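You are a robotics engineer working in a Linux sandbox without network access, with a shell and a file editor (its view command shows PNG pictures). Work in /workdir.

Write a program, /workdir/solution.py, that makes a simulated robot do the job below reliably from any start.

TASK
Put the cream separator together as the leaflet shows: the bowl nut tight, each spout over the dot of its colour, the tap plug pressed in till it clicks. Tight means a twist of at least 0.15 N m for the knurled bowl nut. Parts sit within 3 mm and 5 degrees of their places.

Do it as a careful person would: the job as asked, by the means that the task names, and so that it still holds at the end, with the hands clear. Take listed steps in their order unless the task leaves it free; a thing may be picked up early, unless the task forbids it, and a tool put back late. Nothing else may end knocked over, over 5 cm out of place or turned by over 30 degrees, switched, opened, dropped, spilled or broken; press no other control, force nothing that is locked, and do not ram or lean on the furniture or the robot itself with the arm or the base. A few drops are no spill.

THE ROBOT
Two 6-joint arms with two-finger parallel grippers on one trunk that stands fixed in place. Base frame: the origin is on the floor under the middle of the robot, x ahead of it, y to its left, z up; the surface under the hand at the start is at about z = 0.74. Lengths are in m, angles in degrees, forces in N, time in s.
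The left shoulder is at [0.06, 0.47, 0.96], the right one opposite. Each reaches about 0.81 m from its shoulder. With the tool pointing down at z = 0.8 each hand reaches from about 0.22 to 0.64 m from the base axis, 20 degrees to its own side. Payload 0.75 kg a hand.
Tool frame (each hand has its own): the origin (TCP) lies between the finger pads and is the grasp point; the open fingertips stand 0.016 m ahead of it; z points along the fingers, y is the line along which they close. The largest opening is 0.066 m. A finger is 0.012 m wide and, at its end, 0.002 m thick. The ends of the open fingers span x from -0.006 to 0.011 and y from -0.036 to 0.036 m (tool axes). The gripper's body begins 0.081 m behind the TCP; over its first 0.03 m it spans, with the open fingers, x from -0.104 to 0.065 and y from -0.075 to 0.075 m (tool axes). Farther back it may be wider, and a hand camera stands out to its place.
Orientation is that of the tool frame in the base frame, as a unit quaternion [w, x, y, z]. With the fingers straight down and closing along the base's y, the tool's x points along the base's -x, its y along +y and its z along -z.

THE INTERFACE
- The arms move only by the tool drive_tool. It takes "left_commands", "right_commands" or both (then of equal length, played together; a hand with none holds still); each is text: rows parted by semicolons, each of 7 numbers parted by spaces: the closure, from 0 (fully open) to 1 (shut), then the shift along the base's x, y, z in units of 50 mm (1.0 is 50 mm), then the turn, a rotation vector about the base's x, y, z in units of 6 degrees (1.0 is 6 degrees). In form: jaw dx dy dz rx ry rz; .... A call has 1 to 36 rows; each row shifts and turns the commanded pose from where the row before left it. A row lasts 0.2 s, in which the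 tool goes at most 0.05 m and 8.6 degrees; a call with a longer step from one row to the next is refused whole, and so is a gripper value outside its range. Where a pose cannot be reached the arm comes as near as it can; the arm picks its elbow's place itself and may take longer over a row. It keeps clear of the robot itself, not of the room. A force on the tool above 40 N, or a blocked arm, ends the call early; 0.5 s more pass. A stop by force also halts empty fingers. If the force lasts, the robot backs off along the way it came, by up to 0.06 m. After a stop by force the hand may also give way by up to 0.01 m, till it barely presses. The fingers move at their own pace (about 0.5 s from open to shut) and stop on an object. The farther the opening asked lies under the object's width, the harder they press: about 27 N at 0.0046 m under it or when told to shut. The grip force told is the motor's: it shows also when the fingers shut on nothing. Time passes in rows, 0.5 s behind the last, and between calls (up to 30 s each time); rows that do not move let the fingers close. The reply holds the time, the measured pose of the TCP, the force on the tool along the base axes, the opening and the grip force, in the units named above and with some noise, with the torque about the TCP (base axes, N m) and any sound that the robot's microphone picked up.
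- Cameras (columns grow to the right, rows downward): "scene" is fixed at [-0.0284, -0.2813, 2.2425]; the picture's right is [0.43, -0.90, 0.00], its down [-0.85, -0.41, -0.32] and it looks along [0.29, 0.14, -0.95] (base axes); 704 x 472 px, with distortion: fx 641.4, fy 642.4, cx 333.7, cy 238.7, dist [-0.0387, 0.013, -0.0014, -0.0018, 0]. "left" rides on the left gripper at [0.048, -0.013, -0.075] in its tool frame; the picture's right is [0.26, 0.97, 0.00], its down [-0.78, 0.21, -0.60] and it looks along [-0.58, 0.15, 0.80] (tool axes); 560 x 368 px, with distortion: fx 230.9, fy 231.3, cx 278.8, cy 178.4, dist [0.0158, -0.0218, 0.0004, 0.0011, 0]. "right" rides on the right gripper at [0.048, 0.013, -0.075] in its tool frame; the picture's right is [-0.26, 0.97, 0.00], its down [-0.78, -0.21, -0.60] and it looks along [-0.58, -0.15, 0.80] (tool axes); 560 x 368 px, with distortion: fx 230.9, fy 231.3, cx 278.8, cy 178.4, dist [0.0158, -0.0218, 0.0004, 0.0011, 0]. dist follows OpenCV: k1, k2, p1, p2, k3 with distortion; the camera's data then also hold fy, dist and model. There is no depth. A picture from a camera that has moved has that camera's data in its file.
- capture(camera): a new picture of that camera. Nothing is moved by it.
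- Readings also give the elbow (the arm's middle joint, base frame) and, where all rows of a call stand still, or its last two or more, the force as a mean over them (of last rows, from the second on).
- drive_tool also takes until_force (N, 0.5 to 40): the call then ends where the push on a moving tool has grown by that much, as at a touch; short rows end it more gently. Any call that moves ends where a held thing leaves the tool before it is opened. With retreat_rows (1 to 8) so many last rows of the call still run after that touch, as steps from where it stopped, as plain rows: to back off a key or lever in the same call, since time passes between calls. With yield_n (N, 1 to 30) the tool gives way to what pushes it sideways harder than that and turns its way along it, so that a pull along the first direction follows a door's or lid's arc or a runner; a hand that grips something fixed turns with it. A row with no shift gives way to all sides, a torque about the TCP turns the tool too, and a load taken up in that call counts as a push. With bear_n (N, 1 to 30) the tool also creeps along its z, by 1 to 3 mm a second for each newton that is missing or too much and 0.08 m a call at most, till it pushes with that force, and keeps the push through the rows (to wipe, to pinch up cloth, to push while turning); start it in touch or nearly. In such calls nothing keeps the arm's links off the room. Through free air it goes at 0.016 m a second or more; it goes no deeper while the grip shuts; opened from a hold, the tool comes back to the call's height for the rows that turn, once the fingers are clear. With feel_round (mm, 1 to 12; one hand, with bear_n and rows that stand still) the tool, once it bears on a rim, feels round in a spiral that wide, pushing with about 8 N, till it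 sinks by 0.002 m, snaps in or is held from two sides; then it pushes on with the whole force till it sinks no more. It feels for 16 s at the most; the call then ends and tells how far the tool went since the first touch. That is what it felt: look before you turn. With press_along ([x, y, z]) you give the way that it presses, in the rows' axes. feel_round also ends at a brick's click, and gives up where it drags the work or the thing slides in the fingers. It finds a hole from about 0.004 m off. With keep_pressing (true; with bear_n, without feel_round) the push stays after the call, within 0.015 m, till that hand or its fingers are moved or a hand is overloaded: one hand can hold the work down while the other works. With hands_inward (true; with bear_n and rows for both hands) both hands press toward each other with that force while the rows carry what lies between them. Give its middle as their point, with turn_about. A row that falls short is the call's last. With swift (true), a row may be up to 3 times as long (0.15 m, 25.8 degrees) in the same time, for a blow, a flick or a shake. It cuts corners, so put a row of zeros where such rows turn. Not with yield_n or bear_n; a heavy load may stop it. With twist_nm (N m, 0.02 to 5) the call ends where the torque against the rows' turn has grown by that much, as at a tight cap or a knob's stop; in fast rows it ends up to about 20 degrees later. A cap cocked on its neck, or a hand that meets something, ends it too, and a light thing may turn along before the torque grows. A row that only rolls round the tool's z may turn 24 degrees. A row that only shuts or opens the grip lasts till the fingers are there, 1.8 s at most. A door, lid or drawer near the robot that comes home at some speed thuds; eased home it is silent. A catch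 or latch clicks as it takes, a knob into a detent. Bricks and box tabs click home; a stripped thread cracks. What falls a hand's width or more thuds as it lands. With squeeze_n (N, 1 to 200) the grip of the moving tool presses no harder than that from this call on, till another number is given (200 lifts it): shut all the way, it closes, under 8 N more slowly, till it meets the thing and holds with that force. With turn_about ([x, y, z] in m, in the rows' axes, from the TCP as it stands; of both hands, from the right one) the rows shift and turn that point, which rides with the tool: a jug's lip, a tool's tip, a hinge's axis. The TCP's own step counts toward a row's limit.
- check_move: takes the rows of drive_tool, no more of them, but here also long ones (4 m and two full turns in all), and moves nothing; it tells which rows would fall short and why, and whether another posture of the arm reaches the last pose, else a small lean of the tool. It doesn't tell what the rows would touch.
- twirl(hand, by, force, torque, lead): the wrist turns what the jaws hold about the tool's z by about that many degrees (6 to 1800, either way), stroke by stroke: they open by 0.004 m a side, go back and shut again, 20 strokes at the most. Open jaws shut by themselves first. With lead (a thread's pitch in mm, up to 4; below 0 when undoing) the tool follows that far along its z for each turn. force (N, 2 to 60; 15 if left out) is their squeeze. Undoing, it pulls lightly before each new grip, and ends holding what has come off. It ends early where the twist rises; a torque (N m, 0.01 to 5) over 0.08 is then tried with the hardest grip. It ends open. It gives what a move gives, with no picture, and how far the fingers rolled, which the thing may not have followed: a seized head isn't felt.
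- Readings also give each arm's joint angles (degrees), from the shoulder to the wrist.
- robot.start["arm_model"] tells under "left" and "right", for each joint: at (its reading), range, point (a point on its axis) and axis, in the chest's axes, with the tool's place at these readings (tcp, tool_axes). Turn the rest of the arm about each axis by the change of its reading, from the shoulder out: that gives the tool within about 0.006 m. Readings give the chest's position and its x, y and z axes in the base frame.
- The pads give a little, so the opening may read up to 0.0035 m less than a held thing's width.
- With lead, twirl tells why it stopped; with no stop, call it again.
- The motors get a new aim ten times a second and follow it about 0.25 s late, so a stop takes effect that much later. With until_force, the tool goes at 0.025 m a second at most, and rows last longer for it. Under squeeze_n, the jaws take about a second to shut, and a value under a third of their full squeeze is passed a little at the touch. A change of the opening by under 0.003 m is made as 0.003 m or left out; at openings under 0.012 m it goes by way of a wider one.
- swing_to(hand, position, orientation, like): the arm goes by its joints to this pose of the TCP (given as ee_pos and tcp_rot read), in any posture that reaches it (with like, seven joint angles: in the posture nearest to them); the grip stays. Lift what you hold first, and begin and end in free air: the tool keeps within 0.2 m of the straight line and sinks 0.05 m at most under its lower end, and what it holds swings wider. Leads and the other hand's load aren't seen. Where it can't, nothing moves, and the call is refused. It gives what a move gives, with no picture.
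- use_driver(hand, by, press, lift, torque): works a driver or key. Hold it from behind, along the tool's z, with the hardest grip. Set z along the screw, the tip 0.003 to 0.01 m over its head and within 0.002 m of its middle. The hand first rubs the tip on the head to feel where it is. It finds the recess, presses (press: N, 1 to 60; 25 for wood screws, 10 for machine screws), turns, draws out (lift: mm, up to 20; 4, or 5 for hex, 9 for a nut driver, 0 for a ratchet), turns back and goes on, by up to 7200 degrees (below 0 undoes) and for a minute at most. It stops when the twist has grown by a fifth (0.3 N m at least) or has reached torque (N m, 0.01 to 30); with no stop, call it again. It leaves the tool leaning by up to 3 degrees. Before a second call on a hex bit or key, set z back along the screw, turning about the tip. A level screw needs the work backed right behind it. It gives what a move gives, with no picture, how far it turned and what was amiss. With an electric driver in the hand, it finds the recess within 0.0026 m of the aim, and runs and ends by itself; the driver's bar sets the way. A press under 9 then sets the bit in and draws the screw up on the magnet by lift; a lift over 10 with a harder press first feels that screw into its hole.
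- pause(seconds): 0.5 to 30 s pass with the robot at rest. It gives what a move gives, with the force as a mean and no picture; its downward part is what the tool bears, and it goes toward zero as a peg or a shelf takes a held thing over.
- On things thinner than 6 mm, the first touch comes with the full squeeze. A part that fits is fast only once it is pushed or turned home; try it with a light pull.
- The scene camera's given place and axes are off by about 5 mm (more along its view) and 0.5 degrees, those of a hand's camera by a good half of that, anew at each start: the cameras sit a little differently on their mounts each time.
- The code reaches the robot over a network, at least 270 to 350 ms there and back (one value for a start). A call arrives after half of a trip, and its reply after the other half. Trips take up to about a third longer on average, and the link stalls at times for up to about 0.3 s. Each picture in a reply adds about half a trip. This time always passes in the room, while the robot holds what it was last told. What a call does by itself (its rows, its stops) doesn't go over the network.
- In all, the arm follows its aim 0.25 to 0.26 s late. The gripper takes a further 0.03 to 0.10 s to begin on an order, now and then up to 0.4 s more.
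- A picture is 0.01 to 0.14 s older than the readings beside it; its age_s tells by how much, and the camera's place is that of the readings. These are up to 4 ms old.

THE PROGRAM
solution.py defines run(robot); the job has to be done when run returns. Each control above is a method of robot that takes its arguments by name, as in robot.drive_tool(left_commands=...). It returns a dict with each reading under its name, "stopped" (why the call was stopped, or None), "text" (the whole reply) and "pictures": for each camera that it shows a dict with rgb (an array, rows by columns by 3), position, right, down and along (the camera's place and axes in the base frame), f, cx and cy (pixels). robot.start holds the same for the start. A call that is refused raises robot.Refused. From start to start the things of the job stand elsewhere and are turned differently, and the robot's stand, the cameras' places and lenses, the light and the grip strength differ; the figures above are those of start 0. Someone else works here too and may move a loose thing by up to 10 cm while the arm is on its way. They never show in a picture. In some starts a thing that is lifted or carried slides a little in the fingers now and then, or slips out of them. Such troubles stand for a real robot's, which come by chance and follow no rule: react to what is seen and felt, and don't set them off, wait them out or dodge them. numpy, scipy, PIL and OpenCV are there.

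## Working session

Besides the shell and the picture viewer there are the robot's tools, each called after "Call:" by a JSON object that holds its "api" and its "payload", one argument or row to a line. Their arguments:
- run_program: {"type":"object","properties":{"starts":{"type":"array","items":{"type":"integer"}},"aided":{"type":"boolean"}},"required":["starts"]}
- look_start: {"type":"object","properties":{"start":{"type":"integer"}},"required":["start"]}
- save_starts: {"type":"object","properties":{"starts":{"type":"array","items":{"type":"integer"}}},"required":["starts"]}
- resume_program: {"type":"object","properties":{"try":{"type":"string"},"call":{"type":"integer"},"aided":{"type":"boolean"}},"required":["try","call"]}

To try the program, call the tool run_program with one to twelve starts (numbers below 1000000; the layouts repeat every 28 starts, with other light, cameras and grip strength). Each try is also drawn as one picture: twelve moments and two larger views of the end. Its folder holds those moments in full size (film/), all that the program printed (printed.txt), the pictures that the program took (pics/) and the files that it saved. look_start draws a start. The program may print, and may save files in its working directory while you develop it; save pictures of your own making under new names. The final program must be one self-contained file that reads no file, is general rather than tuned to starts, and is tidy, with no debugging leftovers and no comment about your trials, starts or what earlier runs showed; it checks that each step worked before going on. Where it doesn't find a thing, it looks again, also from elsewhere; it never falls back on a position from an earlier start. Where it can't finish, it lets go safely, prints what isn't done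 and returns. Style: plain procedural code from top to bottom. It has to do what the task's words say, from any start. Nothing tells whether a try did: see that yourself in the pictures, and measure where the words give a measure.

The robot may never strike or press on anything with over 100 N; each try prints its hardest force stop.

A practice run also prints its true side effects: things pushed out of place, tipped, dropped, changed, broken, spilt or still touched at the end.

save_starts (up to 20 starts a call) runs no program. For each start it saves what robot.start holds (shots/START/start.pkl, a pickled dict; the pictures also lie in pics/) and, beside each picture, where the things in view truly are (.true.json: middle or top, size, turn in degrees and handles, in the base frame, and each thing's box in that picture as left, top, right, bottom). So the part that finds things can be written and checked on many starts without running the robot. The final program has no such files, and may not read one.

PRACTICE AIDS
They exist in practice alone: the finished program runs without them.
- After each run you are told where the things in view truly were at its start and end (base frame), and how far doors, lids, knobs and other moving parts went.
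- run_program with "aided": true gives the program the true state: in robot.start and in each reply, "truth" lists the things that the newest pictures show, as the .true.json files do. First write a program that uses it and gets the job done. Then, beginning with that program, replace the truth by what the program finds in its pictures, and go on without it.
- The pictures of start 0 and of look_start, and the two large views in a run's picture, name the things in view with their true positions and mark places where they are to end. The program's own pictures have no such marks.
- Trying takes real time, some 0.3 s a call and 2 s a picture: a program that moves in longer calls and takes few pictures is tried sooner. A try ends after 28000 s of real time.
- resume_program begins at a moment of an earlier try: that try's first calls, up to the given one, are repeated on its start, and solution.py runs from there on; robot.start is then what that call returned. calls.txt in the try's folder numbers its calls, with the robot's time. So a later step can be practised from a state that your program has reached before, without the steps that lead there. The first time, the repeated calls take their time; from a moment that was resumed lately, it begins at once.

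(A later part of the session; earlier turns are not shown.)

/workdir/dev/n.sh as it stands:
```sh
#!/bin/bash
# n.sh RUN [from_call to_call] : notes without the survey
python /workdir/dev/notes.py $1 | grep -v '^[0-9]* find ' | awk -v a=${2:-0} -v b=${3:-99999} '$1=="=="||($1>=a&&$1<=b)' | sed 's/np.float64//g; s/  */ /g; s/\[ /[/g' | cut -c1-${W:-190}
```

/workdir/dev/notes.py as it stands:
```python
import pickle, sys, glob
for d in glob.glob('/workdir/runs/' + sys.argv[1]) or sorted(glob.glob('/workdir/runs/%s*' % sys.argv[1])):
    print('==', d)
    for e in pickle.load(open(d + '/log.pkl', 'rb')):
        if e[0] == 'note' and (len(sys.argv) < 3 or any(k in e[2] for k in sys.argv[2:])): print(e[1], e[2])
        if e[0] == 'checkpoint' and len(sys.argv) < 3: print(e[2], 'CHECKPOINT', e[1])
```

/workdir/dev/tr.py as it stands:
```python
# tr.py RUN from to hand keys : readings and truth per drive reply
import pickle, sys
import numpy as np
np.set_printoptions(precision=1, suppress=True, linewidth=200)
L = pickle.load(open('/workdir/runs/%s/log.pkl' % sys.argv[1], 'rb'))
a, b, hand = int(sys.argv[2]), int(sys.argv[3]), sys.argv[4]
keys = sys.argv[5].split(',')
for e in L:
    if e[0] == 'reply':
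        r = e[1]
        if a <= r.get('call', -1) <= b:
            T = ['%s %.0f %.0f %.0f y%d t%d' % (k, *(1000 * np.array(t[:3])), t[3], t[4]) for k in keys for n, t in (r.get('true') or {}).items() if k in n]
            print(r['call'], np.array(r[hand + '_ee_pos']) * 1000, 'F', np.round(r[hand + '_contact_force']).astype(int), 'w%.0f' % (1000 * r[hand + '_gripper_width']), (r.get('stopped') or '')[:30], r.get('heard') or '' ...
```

```bash
cd /workdir; export OMP_NUM_THREADS=1; W=150 dev/n.sh 027_start54 | sed -n '/plan ring/,/DONE fit the ring/p' | grep -v sight | head -24; python dev/tr.py 027_start54 62 76 left ring,base | cut -c1-130 | tail -6; echo;  W=150 dev/n.sh 027_start38 | sed -n '/plan ring/,/TROUBLE/p'; echo; W=150 dev/n.sh 027_start51 | grep -B12 -A8 'TROUBLE' | grep -v -E 'post|CHECK'
```

```text
60 plan ring left 45 5.05
62 take look ring 0.94 [0.4 1.7 -0.6 -0.1 0.3 0. ]
64 take look ring 0.94 [-0.3 0.2 -0. 0. 0. -0. ]
66 closed [-0.6 0.1 -0.6] after [-0. -0.1 -0.5] width 3.10 32.60
72 watch r ring 0.72 [0.7, 0.72] [0.8 98.6 0.8 0. ] [0.9 95.7 1. 0. ]
76 watch r ring 0.71 [0.7, 0.73] [1.2 9.3 0.8 0. ] [1.3 9. 0.8 0. ]
77 down to 5.20 [-0.7 1.4 3.1] [-1.3, 2.9, 2.4]
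78 watch r ring 0.85 [0.68, 0.74] [1.5 3.1 0.2 0. ] [0.8 3.2 0.2 0. ]
80 watch r ring 0.72 [0.69, 0.77] [1.1 9.4 0.3 0. ] [0.8 10. 0.3 0. ]
81 down to 5.20 [0.5 1.7 4.7] [-3.3, 3.0, 4.9]
82 watch r ring 0.74 [0.68, 0.74] [1.8 4.7 0.3 0. ] [1.7 4.5 0.1 0. ]
84 watch r ring 0.73 [0.71, 0.74] [0.9 9.6 0.2 0. ] [0.8 9.9 0. 0. ]
85 down to 5.20 [0.1 1. 6.2] [2.1, -3.8, 4.4]
86 watch r ring 0.68 [0.69, 0.75] [1. 6.2 0.1 0. ] [1. 5.8 0.2 0. ]
89 inspect r ring 0.66 [0.69, 0.72] [1.5 4. 1.7 0. ]
89 post left 5 10
91 inspect l ring 0.77 [0.7, 0.7] [2. 2.5 3.3 0. ]
91 TROUBLE fit_part ('ring',) it does not sit right 
96 inspect l ring 0.75 [0.71, 0.7] [2. 2.5 3. 0. ]
97 inspect r ring 0.89 [0.69, 0.78] [1.4 1.7 3.2 0. ]
97 plan ring left -45 8.73
99 take look ring 0.77 [0.9 -0.5 1.4 -0.2 -0.1 0. ]
101 take look ring 0.72 [-0.3 -0.2 -0.5 0.1 0.2 -0. ]
105 closed [-0.1 1.2 -1.3] after [0.5 0.6 -0. ] width 3.60 32.90
66 [344.6 377.6 778.3] F [2 2 7] w3   | base 455 -50 828 y91 t0
67 [343.2 377.  828.4] F [10  2 -8] w3   | ring 308 375 807 y-101 t2; base 455 -50 828 y91 t0
69 [489.3  87.6 945.1] F [-10  13  -2] w3   | ring 474 60 906 y-36 t18; base 455 -50 828 y91 t0
70 [463.6 -14.4 948.6] F [-9 17 -1] w3   | ring 455 -49 927 y-26 t1; base 455 -50 828 y91 t0
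73 [462.9 -15.4 946.7] F [ 11 -19   0] w3   | ring 455 -50 926 y-26 t1; base 455 -50 828 y91 t0
74 [462.2 -15.3 863. ] F [ 2 -3  4] w3   | ring 454 -50 842 y-26 t1; base 455 -50 828 y91 t0

48 plan ring left 45 5.34
50 take look ring 0.75 [0.9 0.9 -0.2 -0.2 0.1 -0. ]
52 take look ring 0.67 [-0.2 -0.3 -0.3 -0. -0.1 0. ]
54 closed [-0. 0.7 -0.8] after [-0.3 0.8 -0. ] width 3.20 29.20
56 sight ring 0.64 moved [-1.1 -0. -0. -0.6 -0.1 -4.6] [None, None] w 3.50
59 sight ring 0.69 moved [0.1 -0.1 -0.2 0. -0.4 0.3] [None, None] w 3.20
60 watch r ring 0.70 [0.67, 0.73] [2.3 99.5 0.4 0. ] [2. 98.6 0.3 0. ]
63 TROUBLE fit_part ('ring',) it does not show in the hand 
76 plan ring left 45 4.87
79 take look ring 0.77 [1.1 -5.7 -0.1 0.4 0.1 -0. ]
81 take look ring 0.76 [-0.1 0.2 -0.3 -0.1 -0. 0. ]
84 closed [0.7 -1. -0.5] after [0.7 -1. -0.6] width 4.00 29.10
86 sight ring 0.62 moved [-0.7 -0.5 -0.5 -1. -0.6 -0.8] [None, None] w 4.00
88 sight ring 0.61 moved [-0.4 1. 1.1 -0.1 -0.1 1.2] [0.82, 0.49] w 4.00
89 watch r ring 0.71 [0.69, 0.73] [3.2 98. 0.9 0. ] [3. 98.3 0.6 0. ]
92 sight ring 0.55 moved [0.4 -0.1 -0.1 -0.1 0.5 -0.3] [0.66, 0.52] w 4.00
93 watch r ring 0.63 [0.68, 0.75] [1.9 6.8 0.6 0. ] [1.9 6.6 0.7 0. ]
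94 down to 5.20 [-0.5 -0.8 5.5] [1.3, -1.3, 3.9]
95 watch r ring 0.69 [0.66, 0.78] [0.9 5.5 0.1 0. ] [1.3 5.1 0.4 0. ]
97 watch r ring 0.75 [0.68, 0.73] [2.5 11.1 0.2 0. ] [2.8 12.6 0.2 0. ]
98 down to 5.20 [0.3 -0.3 6.3] [1.1, -2.6, 3.4]
99 watch r ring 0.66 [0.67, 0.77] [0.4 6.3 0.1 0. ] [0.6 5.6 0.5 0. ]
102 inspect r ring 0.76 [0.67, 0.74] [1.1 0.7 0.3 0. ]
102 DONE fit the ring [('sealing ri', [0.405, -0.1], [0.833, 0.838], 127.0, 0)]
102 CHECKPOINT 1 fit the ring
102 plan hood left 45 1.51
104 take look hood 0.78 [0.4 -1.3 0.1 0.1 -0. -0. ]
106 take look hood 0.78 [0. -0. -0.1 0.1 -0. -0. ]
109 closed [-0.4 0.1 0. ] after [-0.5 -0.1 -0. ] width 31.50 29.50
111 sight hood 0.77 moved [0.2 -0.1 0.4 -0.4 0.3 -0.7] [None, None, None] w 31.50
113 sight hood 0.74 moved [-0.2 0.3 0.1 -0.3 -0.3 0.1] [None, None, None] w 31.50
114 watch r hood 0.62 [0.68, 0.77, 0.77] [1.4 94.1 0.4 0. ] [2.2 93.5 0.3 0. ]
117 sight hood 0.74 moved [0.1 0.1 -0.1 -0. -0. 0.1] [None, None, None] w 31.50
118 watch r hood 0.70 [0.65, 0.77, 0.75] [2.1 33.5 0.5 0. ] [2.4 32.6 0.7 0. ]
119 down to 26.20 [-0.1 0.8 25.2] [0.8, -1.2, 3.9]
120 down to 14.45 [-1. 0.8 13.2] [-2.1, 2.7, 2.1]
121 down to 2.70 [-0.8 1.7 0.6] [-2.7, 2.9, 2.6]
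122 watch r hood 0.84 [0.71, None, 0.46] [1.9 0.6 0.5 0. ] [1.7 1.3 0.7 0. ]
125 inspect r hood 0.81 [0.69, 0.7, 0.66] [0.5 0.2 0.3 0. ]
125 DONE fit the hood [('bowl hood', [0.404, -0.099], [0.838, 0.904], 166.0, 0)]
125 CHECKPOINT 2 fit the hood
125 plan nut left 40 2.89
127 take look nut 0.77 [0.7 0.4 -0. 0. -0.2 0. ]
129 take look nut 0.82 [-0.6 -0.1 0. 0. 0. 0. ]
131 closed [-0.2 -0.3 -0.8] after [-1.1 0.2 -1. ] width 26.20 29.10
133 sight nut 0.81 moved [-1.3 0.2 1.2 -0.4 0.5 -0.6] [None, None, None] w 26.20
135 sight nut 0.76 moved [-0.3 0.2 0.4 -0.3 -0.5 0.2] [None, None, 0.77] w 26.20
136 watch r nut 0.75 [0.7, 0.63, 0.79] [1.3 21.1 0.4 0. ] [0.9 22.1 0.4 0. ]
138 sight nut 0.81 moved [-0.3 0.2 0.5 -0.5 -0.1 0.4] [None, None, 0.72] w 26.20
139 watch r nut 0.59 [0.72, 0.64, 0.8] [1. 7.1 0.4 0. ] [1. 7.3 0.3 0. ]
140 down to 3.20 [-0.7 -0.3 2.2] [2.0, -2.9, 3.3]
141 watch r nut 0.60 [0.71, 0.66, 0.81] [0.8 2.2 0.3 0. ] [1.4 2.7 0.5 0. ]
143 watch r nut 0.57 [0.71, 0.65, 0.82] [0.7 7.2 0.3 0. ] [0.8 7.6 0.4 0. ]
144 down to 3.20 [0.3 0.4 3.5] [-1.2, 0.6, 3.4]
145 watch r nut 0.63 [0.7, 0.67, 0.81] [0.5 3.5 0.2 0. ] [0.6 3.2 0.8 0. ]
148 inspect r nut 0.73 [0.7, 0.69, 0.81] [1. 0.5 2.6 0. ]
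148 DONE fit the nut [('knurled bo', [0.405, -0.1], [0.913, 0.926], -73.0, 0)]
148 CHECKPOINT 3 fit the nut
148 strokes right (0, -90, 2.9, 1.3) 150.00 1.37
150 watch l nut 0.52 [0.56, None, 0.46] [1. 0.5 2.6 0. ] [1.4 0.2 1.6 0. ]
152 watch l nut 0.61 [0.53, None, 0.55] [1.4 0.2 1.6 0. ] [0.7 0.1 1.1 0. ]
158 neck 1.00 29.70 [0.4 -0.5 0.3]
161 watch r nut None [0.56, None, None] [0.7 0.1 1.1 0. ] [0.7 0.1 1.1 0. ]
170 idle [0.04, 0.0, 0.03, 0.04, 0.03, -0.0, 0.0, 0.04]
178 stroke -150.00 gap 9.38 torque 0.04 w 26.00 hold 31.50 29.10 None [0.04]
182 stroke -150.00 gap 8.76 torque -0.01 w 26.00 hold 31.50 29.10 None [-0.01]
186 stroke -150.00 gap 8.13 torque -0.02 w 27.00 hold 31.50 29.00 None [-0.02]
189 watch hunts 0.70
189 watch l nut 0.70 [0.53, None, None] [0.7 -1.8 1.1 0. ] [3.3 -0.9 3.7 0. ]
192 stroke -150.00 gap 8.40 torque 0.08 w 28.00 hold 31.50 29.60 None [0.08]
196 stroke -150.00 gap 7.78 torque 0.03 w 27.80 hold 31.50 28.70 None [0.03]
200 stroke -150.00 gap 7.15 torque 0.04 w 28.00 hold 31.50 29.80 None [0.04]
203 watch l nut 0.62 [0.53, None, None] [3.3 -2.8 3.7 0. ] [3.2 -2.7 3.8 0. ]
205 stroke -150.00 gap 6.63 torque 0.01 w 26.00 hold 31.50 28.70 None [0.01]
209 stroke -150.00 gap 6.00 torque 0.04 w 26.00 hold 31.50 29.20 None [0.04]
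213 stroke -150.00 gap 5.38 torque 0.02 w 27.50 hold 31.50 28.80 None [0.02]
216 watch l nut 0.62 [0.56, None, None] [3.2 -4.5 3.8 0. ] [3.2 -4.6 3.7 0. ]
219 stroke -150.00 gap 4.63 torque 0.01 w 28.00 hold 31.50 29.40 None [0.01]
223 stroke -150.00 gap 4.01 torque 0.04 w 26.00 hold 31.50 29.00 None [0.04]
235 stroke -150.00 gap 3.38 torque -0.01 w 26.00 hold 31.50 29.30 None [0.03, 0.04, 0.06, -0.01, 0.03, 0.07, 0.08, -0.01]
238 watch l nut 0.66 [0.54, None, None] [3.2 -6.5 3.7 0. ] [2.9 -6.7 3.5 0. ]
247 stroke -150.00 gap 2.57 torque 0.04 w 26.00 hold 31.50 29.20 None [0.01, 0.07, 0.04, 0.03, 0.05, 0.06, 0.09, 0.04]
258 stroke -150.00 gap 1.95 torque 0.07 w 26.00 hold 31.50 29.30 None [0.05, 0.07, 0.02, 0.0, 0.03, 0.04, 0.05, 0.07]
261 watch l nut 0.60 [0.56, None, None] [2.9 -7.9 3.5 0. ] [2.9 -7.8 3.4 0. ]
270 stroke -150.00 gap 1.45 torque 0.02 w 26.00 hold 31.50 29.20 None [0.05, 0.03, 0.05, -0.01, 0.02, 0.05, 0.09, 0.02]
273 watch l nut 0.68 [0.56, None, None] [2.9 -8.4 3.4 0. ] [2.9 -8.4 3.2 0. ]
279 stroke -83.00 gap 0.87 torque 0.24 w 26.00 hold 31.50 29.10 None [0.06, 0.04, 0.07, 0.21, 0.24]
281 watch l nut 0.52 [0.53, None, None] [2.9 -8.7 3.2 0. ] [2.7 -8.8 3.2 0. ]
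283 watch r nut 0.51 [0.46, None, 0.55] [2.7 -8.8 3.2 0. ] [2.7 -7.7 3.2 0. ]
288 watch l nut None [0.61, 0.46, 0.72] [2.7 -7.7 3.2 0. ] [2.7 -7.7 3.2 0. ]
288 tight True 1.56 [0.8 -0.1 0.1 0. ]
288 DONE tighten the nut 
288 CHECKPOINT 4 tighten the nut
288 DONE bring the plug within reach 
288 CHECKPOINT 5 bring the plug within reach
288 plan blue spout right 20 1.21
290 take look blue spout 0.69 [-0.3 0.3 0.1 -0.1 0.2 -0.2]
292 take look blue spout 0.72 [0.1 0.2 0.1 0. -0. -0. ]
297 closed [-1. -1.4 0.8] after [-1.5 -1.8 0.5] width 5.70 28.70
299 sight blue spout 0.75 moved [-0. 0.6 0. -0.5 0. -0.1] [0.58, None, None, None] w 5.70
301 sight blue spout 0.73 moved [0.1 0.3 0.3 -0.5 0. -0.2] [None, None, None, None] w 5.70
301 post left 38 13
303 watch l blue spout 0.59 [None, None, 0.75, 0.6] [2.3 104.7 0.9 0.2] [2.3 106.1 0.8 0.2]
305 post left 7 7
307 pipe l blue spout 0.00 0.75 (0.51, 58, 31.3)
307 turned blue spout [2.8 18.4 0.3 -0.2]
307 post left 4 13
310 sight blue spout 0.81 moved [0.1 0.5 0.1 -0.6 -0.1 -0.2] [None, None, 0.89, None] w 5.70
311 watch l blue spout 0.46 [0.46, None, None, None] [0.2 12.1 0.5 0.4] [0.1 12. 0.6 0.5]
312 down to 4.50 [-1.1 0.4 5.3] [0.3, 0.0, 4.2]
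313 watch l blue spout 0.49 [0.61, None, 0.58, None] [1.2 5.3 0. -0.1] [1.7 4.5 0.6 0.3]
315 post left 1 6
317 pipe l blue spout 0.00 0.72 (0.51, 78, 44.2)
317 pipe l blue spout 0.00 0.72 (0.51, 78, 44.2)
317 inspect l blue spout 0.51 [0.59, None, 0.53] [2.4 0.7 0.7 -0.1]
317 DONE fit the blue spout [('skim milk ', [0.387, -0.073], [0.829, 0.887], 125.0, 0)]
317 CHECKPOINT 6 fit the blue spout
318 pipe l blue spout 0.00 0.73 (0.52, 78, 45.6)
318 turned blue spout [2.6 0.6 0.7 -0.1]
318 DONE set the spouts over their dots 
318 CHECKPOINT 7 set the spouts over their dots
318 plan yellow spout right 20 0.92
320 take look yellow spout 0.84 [-0.3 -0.1 0.2 -0.3 0.1 1.1]
322 take look yellow spout 0.85 [0.2 0. -0. -0.1 0.1 2.5]
324 closed [-0.8 -0.1 -0.2] after [-1.6 -0.4 -0. ] width 5.30 29.10
326 sight yellow spout 0.80 moved [-5.1 0.2 0.7 -0.1 0.2 2.2] [None, None, None, None] w 5.30
328 sight yellow spout 0.83 moved [0.1 0. -0.1 -0.2 0. -0.2] [None, None, None, 0.76] w 5.30
328 post left 8 8
330 watch l yellow spout 0.55 [None, None, None, 0.58] [2.6 57.4 0.1 0. ] [2.6 57.2 0.1 0.2]
333 pipe l yellow spout -10.00 0.73 (0.6, 28, 21.7)
333 turned yellow spout [0.2 19.4 0.1 -7.6]
335 sight yellow spout 0.85 moved [-0. -0. -0.1 -0.1 0. -0.1] [None, None, 0.58, None] w 5.30
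336 watch l yellow spout 0.60 [None, None, None, 0.65] [1.7 12.5 0.2 0. ] [0.9 12.3 0.1 -0. ]
337 down to 4.00 [-0.8 -1. 4.1] [2.2, 1.3, 4.3]
338 watch l yellow spout 0.63 [None, None, 0.49, 0.62] [1.3 4. 0.1 -0.2] [1.4 3.4 0.1 -0.2]
341 pipe l yellow spout -2.00 0.72 (0.67, 29, 24.0)
341 turned yellow spout [1. 0.2 0.5 -0. ]
341 inspect l yellow spout 0.67 [None, 0.69] [1. 0.2 0.5 -0. ]
341 DONE fit the yellow spout [('skim milk ', [0.387, -0.074], [0.829, 0.887], 125.0, 0), ('cream spou', [0.386, -0.127], [0.879, 0.921], -126.0, 0)]
341 CHECKPOINT 8 fit the yellow spout
341 post left 6 11
343 pipe l blue spout 0.00 0.74 (0.59, 58, 26.7)
343 pipe l blue spout 0.00 0.74 (0.59, 58, 26.7)
344 pipe l blue spout 0.00 0.74 (0.62, 58, 28.0)
344 pipe l blue spout 0.00 0.74 (0.62, 58, 28.0)
344 post right 16 12
347 pipe r blue spout -34.00 0.81 (0.62, 28, 7.8)
347 pipe r blue spout 0.00 0.81 (0.69, 43, 22.8)
347 turned blue spout [1.7 0.3 0.5 1.2]
348 pipe r yellow spout -52.00 0.78 (0.41, 43, 4.3)
348 pipe r yellow spout 0.00 0.78 (0.78, 44, 33.0)
348 turned yellow spout [0.8 0.3 0.1 0.5]
348 DONE set the spouts over their dots 
348 CHECKPOINT 9 set the spouts over their dots
348 plan chamber right 25 0.45
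351 take look chamber 0.73 [-0.2 -0.4 0. -0.2 0. 0. ]
353 take look chamber 0.75 [0.2 0.1 0. 0. 0. 0. ]
356 closed [-0.5 -0.8 -0.1] after [-1.1 -0.7 -0.2] width 5.70 29.40
358 sight chamber 0.77 moved [-6.3 -0.1 2.1 0.7 -0.5 0.4] [None, None, None] w 5.70
361 sight chamber 0.76 moved [0.2 0.1 0. 0.2 0.1 0.6] [None, None, 0.81] w 5.70
361 post left 18 5
363 watch l chamber 0.71 [None, 0.76, 0.51] [1.8 27.9 0.2 0. ] [1.8 27.8 0.2 0. ]
365 sight chamber 0.75 moved [0.1 0.2 0.1 0. -0. 0.6] [None, None, 0.75] w 5.70
366 watch l chamber 0.75 [None, 0.72, 0.55] [0.7 11.9 0.3 0. ] [0.7 11.7 0.4 0. ]
367 down to 4.00 [0.5 -1. 4.3] [1.4, 0.5, 5.1]
368 watch l chamber 0.61 [None, 0.73, 0.61] [1.1 4.3 0. 0. ] [1. 4.1 0.3 0. ]
371 inspect l chamber 0.65 [None, 0.74, 0.73] [1.8 -0.5 0.8 0. ]
371 DONE fit the chamber [('skim milk ', [0.387, -0.074], [0.829, 0.887], 125.0, 0), ('cream spou', [0.386, -0.127], [0.879, 0.921], -126.0, 0), ('flo
371 CHECKPOINT 10 fit the chamber
371 plan float left 35 3.67
373 take look float 0.79 [-3.6 -0.8 0.3 -0. -0.2 -0. ]
375 take look float 0.82 [-0.3 -0.1 0.1 -0.2 -0. -0. ]
378 closed [-0. -0.8 -0.7] after [-0.8 -0.4 -0.9] width 12.50 29.30
380 sight float 0.89 moved [-0.4 -0.1 0.1 -0.3 0.1 -0.9] [None, None, None, None] w 12.50
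383 sight float 0.81 moved [-0.3 -0.2 0.2 -0.6 -0.6 -0.1] [None, None, None, 0.62] w 12.70
383 post right 2 7
385 watch r float 0.77 [None, 0.8, 0.81, 0.68] [1.3 53.4 0.7 0. ] [1.3 53.1 0.2 0. ]
388 sight float 0.76 moved [-0.1 -0.1 0.8 1.2 -0.4 0. ] [None, None, None, 0.71] w 12.70
389 watch r float 0.73 [None, 0.89, 0.8, 0.69] [0.6 9.1 0.9 0. ] [0.7 9.5 0.9 0. ]
390 down to 3.00 [0.4 0.2 3.7] [12.0, -18.7, 1.9]
391 watch r float 0.70 [None, 0.85, 0.83, 0.69] [0.5 3.7 0.2 0. ] [0.6 3.9 0.5 0. ]
394 inspect r float 0.82 [None, 0.83, 0.83, 0.69] [0.9 1.6 2.8 0. ]
394 DONE fit the float [('float cham', [0.405, -0.102], [0.913, 0.959], -12.0, 0), ('milk float', [0.406, -0.101], [0.924, 0.95], 106.0, 0)]
394 CHECKPOINT 11 fit the float
394 plan tank right 25 0.45
396 take look tank 0.90 [0.1 0.5 0.1 0. 0. -0. ]
398 take look tank 0.88 [0.2 0.3 0. -0. -0.1 0. ]
401 closed [-0.3 -0. 0.3] after [0.9 -0.9 1.1] width 2.20 28.50
403 sight tank 0.80 moved [-6.8 0.8 2.2 1. -0. 4.5] [None, None, None, None, None] w 2.20
406 sight tank 0.78 moved [0.2 -0.1 0.1 -0.1 0.1 -0.5] [None, None, None, None, None] w 2.20
406 post left 5 6
408 watch l tank 0.60 [None, None, 0.74, 0.63, None] [1.5 27.6 0.4 0. ] [2. 26.7 0.5 0. ]
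410 sight tank 0.83 moved [-0. -0. 0.1 -0.2 -0.1 -0.4] [None, None, None, None, None] w 2.20
411 watch l tank 0.63 [None, 0.76, 0.73, 0.7, None] [0.5 12. 0.3 0. ] [0.4 11.5 0.3 0. ]
412 down to 4.00 [-0.5 -2. -0.1] [2.9, 3.2, 3.3]
413 watch l tank 0.62 [None, 0.79, 0.69, None, None] [2. -0.1 0.6 0. ] [2.1 -0.2 0.7 0. ]
416 inspect l tank 0.65 [None, None, 0.76, None, None] [1.7 -0.9 0.3 0. ]
416 DONE fit the tank [('skim milk ', [0.387, -0.074], [0.829, 0.887], 125.0, 0), ('cream spou', [0.386, -0.127], [0.879, 0.921], -126.0, 0), ('milk t
416 CHECKPOINT 12 fit the tank
416 plan plug right 50 2.78
419 plug ways [0.64, 0.25]
419 take look plug 0.65 [-2.5 -0.7 0.7 -2.3 1. -4.5]
421 plug ways [0.61, 0.27]
421 take look plug 0.59 [0.3 0.2 -0. 0.6 -0.3 0.9]
429 closed [0.9 -2. -2.7] after [5. -2.4 -0.6] width 22.50 28.80
429 draw out [-26. 15. 0.]
433 sight plug 0.87 moved [-1.8 0.3 -3.5 -2.5 -2.9 -0.8] [0.71, None, None, None, None, None] w 22.50
435 sight plug 0.85 moved [0.1 -0. 0. 0.1 0.5 -0.2] [None, None, None, None, None, 0.94] w 22.50
435 post left 1 7
437 watch l plug 0.41 [None, None, 0.87, 0.64, None, 0.56] [2.5 86.4 0.9 0. ] [2.2 87.2 0.6 0. ]
440 sight plug 0.78 moved [-0. -0.2 0.1 0.2 0.1 -0.2] [None, None, None, None, None, 0.78] w 22.50
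441 watch l plug None [None, None, 0.83, 0.64, None, 0.53] [1.6 16.7 0.3 0. ] [1.6 16.7 0.4 0. ]
442 down to 10.00 [-0.3 1.2 11.3] [-1.2, -0.8, 5.5]
443 down to 3.50 [-0.3 -0.3 4.3] [0.0, 1.0, 4.5]
444 watch l plug None [None, None, 0.84, 0.58, None, 0.54] [0.4 4.3 0.3 0. ] [0.5 4.3 0.3 0. ]
446 post left 6 5
448 inspect l plug 0.57 [None, None, 0.79, None, None, 0.57] [1.5 -0.4 2.9 0. ]
448 DONE fit the plug [('milk tank', [0.406, -0.102], [0.951, 1.031], -28.0, 0), ('tap plug', [0.406, -0.102], [0.964, 1.046], -124.0, 0)]
448 CHECKPOINT 13 fit the plug
449 inspect l plug 0.58 [None, None, 0.79, None, None, 0.57] [1.5 -0.3 2.5 0. ]
449 press with right 0.69 20.00
455 press 5 [-3.1 -0.1 -1.7] [-1.8, -2.4, -0.4] None 
456 press 9 [-4.8 0.1 -1.8] [-2.1, -3.4, 0.5] None 
457 press 13 [-5.4 0.5 -1.9] [-3.9, -4.1, 2.1] None 
458 press 17 [-5.9 -0.2 -2.5] [-2.6, -4.0, 4.9] None 
459 press 21 [-6.5 -0.1 -2.6] [2.1, 1.1, 11.5] None 
460 press 25 [-5.9 -1.1 -2.6] [-3.3, -6.5, 5.4] None snap
462 post left 3 8
464 inspect l tank 0.65 [None, None, 0.8, None, None, 0.49] [1.8 0.2 0.1 0. ]
464 DONE press in the plug 
464 CHECKPOINT 14 press in the plug
464 post left 7 9
466 pipe l blue spout 0.00 0.76 (0.59, 58, 23.9)
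466 pipe l blue spout 0.00 0.76 (0.59, 58, 23.9)
467 pipe l blue spout 0.00 0.76 (0.64, 58, 31.8)
467 turned blue spout [0.7 0. 0.4 -0.5]
467 post right 5 8
469 pipe r yellow spout 0.00 0.77 (0.77, 53, 39.0)
469 turned yellow spout [1.5 0.4 1.1 0.1]
469 DONE set the spouts over their dots 
469 CHECKPOINT 15 set the spouts over their dots

338 turn spout yellow spout right 28.04 0.00 6.77 0.28
340 pipe r yellow spout 0.00 0.76 (0.69, 72, 49.0)
340 turned yellow spout [1.3 0.8 0.3 28.1]
343 pipe r yellow spout 0.00 0.76 (0.71, 84, 66.0)
343 turned yellow spout [1.5 0.7 0.2 0.5]
346 pipe l yellow spout 14.00 0.79 (0.42, 23, 15.4)
346 pipe l yellow spout 0.00 0.79 (0.35, 20, 10.8)
346 inspect l yellow spout 0.69 [None, 0.77] [6.4 5.6 6.8 -2.9]
348 pipe r yellow spout 0.00 0.76 (0.64, 59, 46.8)
348 turned yellow spout [6.5 5.1 6.9 -2.6]
348 inspect r yellow spout 0.64 [None, 0.83] [6.5 5.1 6.9 -2.6]
348 TROUBLE set_spouts () a cup has jumped out of its seat 
353 pipe l yellow spout 14.00 0.77 (0.39, 22, 12.6)
353 pipe l yellow spout 0.00 0.77 (0.38, 22, 12.6)
353 inspect l yellow spout 0.64 [None, 0.77] [6.5 5.3 6.8 -2.9]
354 pipe r yellow spout 0.00 0.76 (0.66, 58, 48.9)
354 turned yellow spout [6.6 5. 6.9 -2.6]
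354 inspect r yellow spout 0.66 [None, 0.83] [6.6 5. 6.9 -2.6]
355 pipe l blue spout -6.00 0.81 (0.8, 53, 39.0)
355 turned blue spout [1.2 -0.8 0.8 -6.3]
```

```bash
cd /workdir; wc -l src/*; cat src/a_* src/b_*
```

```text
   134 src/a_geometry.py
    76 src/b_arm.py
    51 src/c_shapes.py
   132 src/d_belief.py
   372 src/e_vision.py
   287 src/f_find.py
   260 src/g_room.py
   100 src/h_plan.py
    92 src/i_survey.py
   155 src/j_watch.py
   324 src/k_handle.py
   158 src/l_check.py
   135 src/m_nut.py
   110 src/n_job.py
    30 src/z_run.py
  2416 total
"""Puts the cream separator together with two soft arms, guided by their hand cameras."""
import collections
import itertools

import cv2
import numpy as np
from scipy.spatial.distance import cdist

MM, DEG = 0.001, np.pi / 180
TABLE = 0.74
UP = np.array([0.0, 0.0, 1.0])
STATE = {}
ARMS = {}
THINGS = {}

# ---------------------------------------------------------------- geometry

UPPER_ARM, FOREARM, WRIST, ELBOW_BEND = 0.3059, 0.300, 0.1997, 11.2 * DEG
SIDE = {'left': 1.0, 'right': -1.0}
JOINT_LOW = np.array([-170, -95, 24, -165, 12, -168]) * DEG
JOINT_HIGH = np.array([170, 68.5, 165, 165, 120, 168]) * DEG


def turn(vector):
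    return cv2.Rodrigues(np.asarray(vector, float))[0]


def turn_vector(R):
    skew = np.array([R[2, 1] - R[1, 2], R[0, 2] - R[2, 0], R[1, 0] - R[0, 1]]) / 2
    size = np.linalg.norm(skew)
    return skew * np.arctan2(size, (np.trace(R) - 1) / 2) / max(size, 1e-12)


def about_y(angle):
    c, s = np.cos(angle), np.sin(angle)
    return np.array([[c, 0, s], [0, 1, 0], [-s, 0, c]])


def about_z(angle):
    c, s = np.cos(angle), np.sin(angle)
    return np.array([[c, -s, 0], [s, c, 0], [0, 0, 1]])


def frame(position=(0, 0, 0), R=None):
    T = np.eye(4)
    T[:3, 3] = position
    if R is not None:
        T[:3, :3] = R
    return T


def invert(T):
    return frame(-T[:3, :3].T @ T[:3, 3], T[:3, :3].T)


def carry(T, points):
    return np.asarray(points) @ T[:3, :3].T + T[:3, 3]


def shifted(T, shift):
    return frame(T[:3, 3] + shift, T[:3, :3])


def nudged(T, step):
    """T shifted by step[:3] and turned about its own origin by step[3:]."""
    return frame(T[:3, 3] + step[:3], turn(step[3:]) @ T[:3, :3])


def difference(A, B):
    """The step that nudges B into A."""
    return np.r_[A[:3, 3] - B[:3, 3], turn_vector(A[:3, :3] @ B[:3, :3].T)]


def cross_matrix(v):
    return np.array([[0, -v[2], v[1]], [v[2], 0, -v[0]], [-v[1], v[0], 0]])


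def wrap(angle):
    return (angle + np.pi) % (2 * np.pi) - np.pi


def leaning(azimuth, tilt):
    """Tool axes with the fingers down and leaning toward the azimuth, the camera under them."""
    return about_z(azimuth) @ about_y(np.pi - tilt)


def shoulder(hand):
    return np.array([0.06, 0.47 * SIDE[hand], 0.96])


def linkage(hand, q):
    """The tool's pose at these joint angles, with each joint's axis and a point on it."""
    waist = about_z(q[0])
    fore = waist @ about_y(q[1] + q[2])
    rolled = fore @ about_z(q[3])
    R = rolled @ about_y(q[4]) @ about_z(q[5])
    root = shoulder(hand)
    elbow = root + UPPER_ARM * (waist @ about_y(q[1] + ELBOW_BEND))[:, 2]
    wrist = elbow + FOREARM * fore[:, 2]
    axes = np.array([UP, waist[:, 1], waist[:, 1], fore[:, 2], rolled[:, 1], R[:, 2]])
    return frame(wrist + WRIST * R[:, 2], R), axes, np.array([root, root, elbow, wrist, wrist, wrist])


def forward(hand, q):
    return linkage(hand, q)[0]


def jacobian(hand, q, point):
    _, axes, pivots = linkage(hand, q)
    return np.hstack([np.cross(axes, point - pivots), axes]).T


def inverse(hand, T):
    """Joint angles for a tool pose, or None where it is out of reach."""
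    wrist = T[:3, 3] - WRIST * T[:3, 2] - shoulder(hand)
    cosine = (wrist @ wrist - UPPER_ARM ** 2 - FOREARM ** 2) / (2 * UPPER_ARM * FOREARM)
    if abs(cosine) > 1:
        return None
    waist, bend = np.arctan2(wrist[1], wrist[0]), np.arccos(cosine)
    lean = np.arctan2(np.hypot(*wrist[:2]), wrist[2]) - np.arctan2(FOREARM * np.sin(bend), UPPER_ARM + FOREARM * cosine)
    M = (about_z(waist) @ about_y(lean + bend)).T @ T[:3, :3]
    return np.array([waist, lean - ELBOW_BEND, bend + ELBOW_BEND, np.arctan2(M[1, 2], M[0, 2]),
                     np.arccos(np.clip(M[2, 2], -1, 1)), np.arctan2(M[2, 1], -M[2, 0])])


def gravity_levers(hand, q):
    """How hard the arm's weight turns each joint, about 1 at full stretch."""
    T, axes, pivots = linkage(hand, q)
    centres = np.array([pivots[2], pivots[3], carry(T, [-0.02, 0, -0.12])])
    weights = np.array([[0, 0, 0], [0.5, 0.5, 0.9], [0, 0.8, 1.6], [0, 0, 12], [0, 0, 12], [0, 0, 12]])
    arms = weights @ centres - weights.sum(1)[:, None] * pivots
    return (np.cross(arms, -UP) * axes).sum(1)


# ---------------------------------------------------------------- moving the arms

OPENING = 0.066
STICK = np.array([0.03, 0.10, 0.05, 0.08, 0.08, 0.15]) * DEG
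STIFFNESS = np.array([100, 400, 430, 12, 57, 11.5])


def demand(condition, trouble):
    if not condition:
        raise RuntimeError(trouble)


def take_readings(reply):
    for hand, arm in ARMS.items():
        q = np.delete(reply[hand + '_joint angles'], 2) * DEG
        q[[0, 3, 5]] *= -SIDE[hand]
        tcp = forward(hand, q)[:3, 3]
        J = jacobian(hand, q, tcp)[:3]
        arm['q'] = q + J.T @ np.linalg.solve(J @ J.T + 0.03 * np.eye(3), reply[hand + '_ee_pos'] - tcp)
        arm['width'] = reply[hand + '_gripper_width']
        arm['squeeze'] = reply[hand + '_grip_force']  #dbg
        arm['borne'] = reply[hand + '_contact_force'][2]
    STATE['heard'] += reply.get('heard') or ''
    STATE['reply'] = reply  #dbg
    record('reply', dict({k: v for k, v in reply.items() if k not in ('pictures', 'truth', 'arm_model', 'text')}, call=CALLS[0], true=brief(reply.get('truth'))), {h: (a['q'], a.get('aim'), a.get('way')) for h, a in ARMS.items()})  #dbg
    return reply


def lead(hand, q, way):
    """How far each motor's aim lies from its joint while that moves this way, by sag and friction."""
    load = gravity_levers(hand, q)
    friction = np.array([0.14, 0.40 + 0.95 * abs(load[1]), 0.42, 0.14, 0.22, 0.14])
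    return (way * friction - load * [0, 1.6, 0.45, 0.3, 0.35, 0]) * DEG


def send(hand, aims, **options):
    """Plays motor aims, one row each; a step too long for a row is split. A stop brings both arms to rest."""
    arm, rows = ARMS[hand], []
    last = forward(hand, arm['aim'])
    for aim in aims:
        pose = forward(hand, aim)
        step = difference(pose, last)
        count = int(max(np.linalg.norm(step[:3]) / 0.049, np.linalg.norm(step[3:]) / (8.5 * DEG))) + 1
        row = np.r_[arm['jaw'], step[:3] / 0.05 / count, step[3:] / (6 * DEG) / count]
        rows += [' '.join('%.5f' % value for value in row)] * count
        last, arm['aim'] = pose, aim
    for first in range(0, len(rows), 36):
        reply = take_readings(STATE['robot'].drive_tool(**{hand + '_commands': '; '.join(rows[first:first + 36])}, **options))
        if reply['stopped']:
            for stopped, arm in ARMS.items():
                arm.update(way=np.zeros(6), aim=arm['q'] + lead(stopped, arm['q'], np.zeros(6)))
            break
    return reply


def follow(hand, path, rest=1, free=True, **options):
    """Leads the joints along a path. A move in free air also shows where the aim has drifted to."""
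    arm = ARMS[hand]
    held, aim, way, aims = arm['q'], arm['aim'], arm['way'], []
    moved, trust = np.zeros(6, bool), min(0.3 + np.abs(path[-1] - held).max() / (40 * DEG), 0.7)
    for q in path:
        moving = np.abs(q - held) > STICK
        new_way = np.where(moving, np.sign(q - held), way)
        ahead = lead(hand, q, new_way)
        if not aims and new_way[1] != way[1]:
            aims.append(np.where(moving, held + ahead, aim))
        held, aim, way = np.where(moving, q, held), np.where(moving, q + ahead, aim), new_way
        moved |= moving
        aims.append(aim)
    arm['way'] = way
    reply = send(hand, aims + [aim] * rest, **options)
    if free and not reply['stopped']:
        arm['aim'] = arm['aim'] + trust * moved * (arm['q'] - held)
    return reply
```

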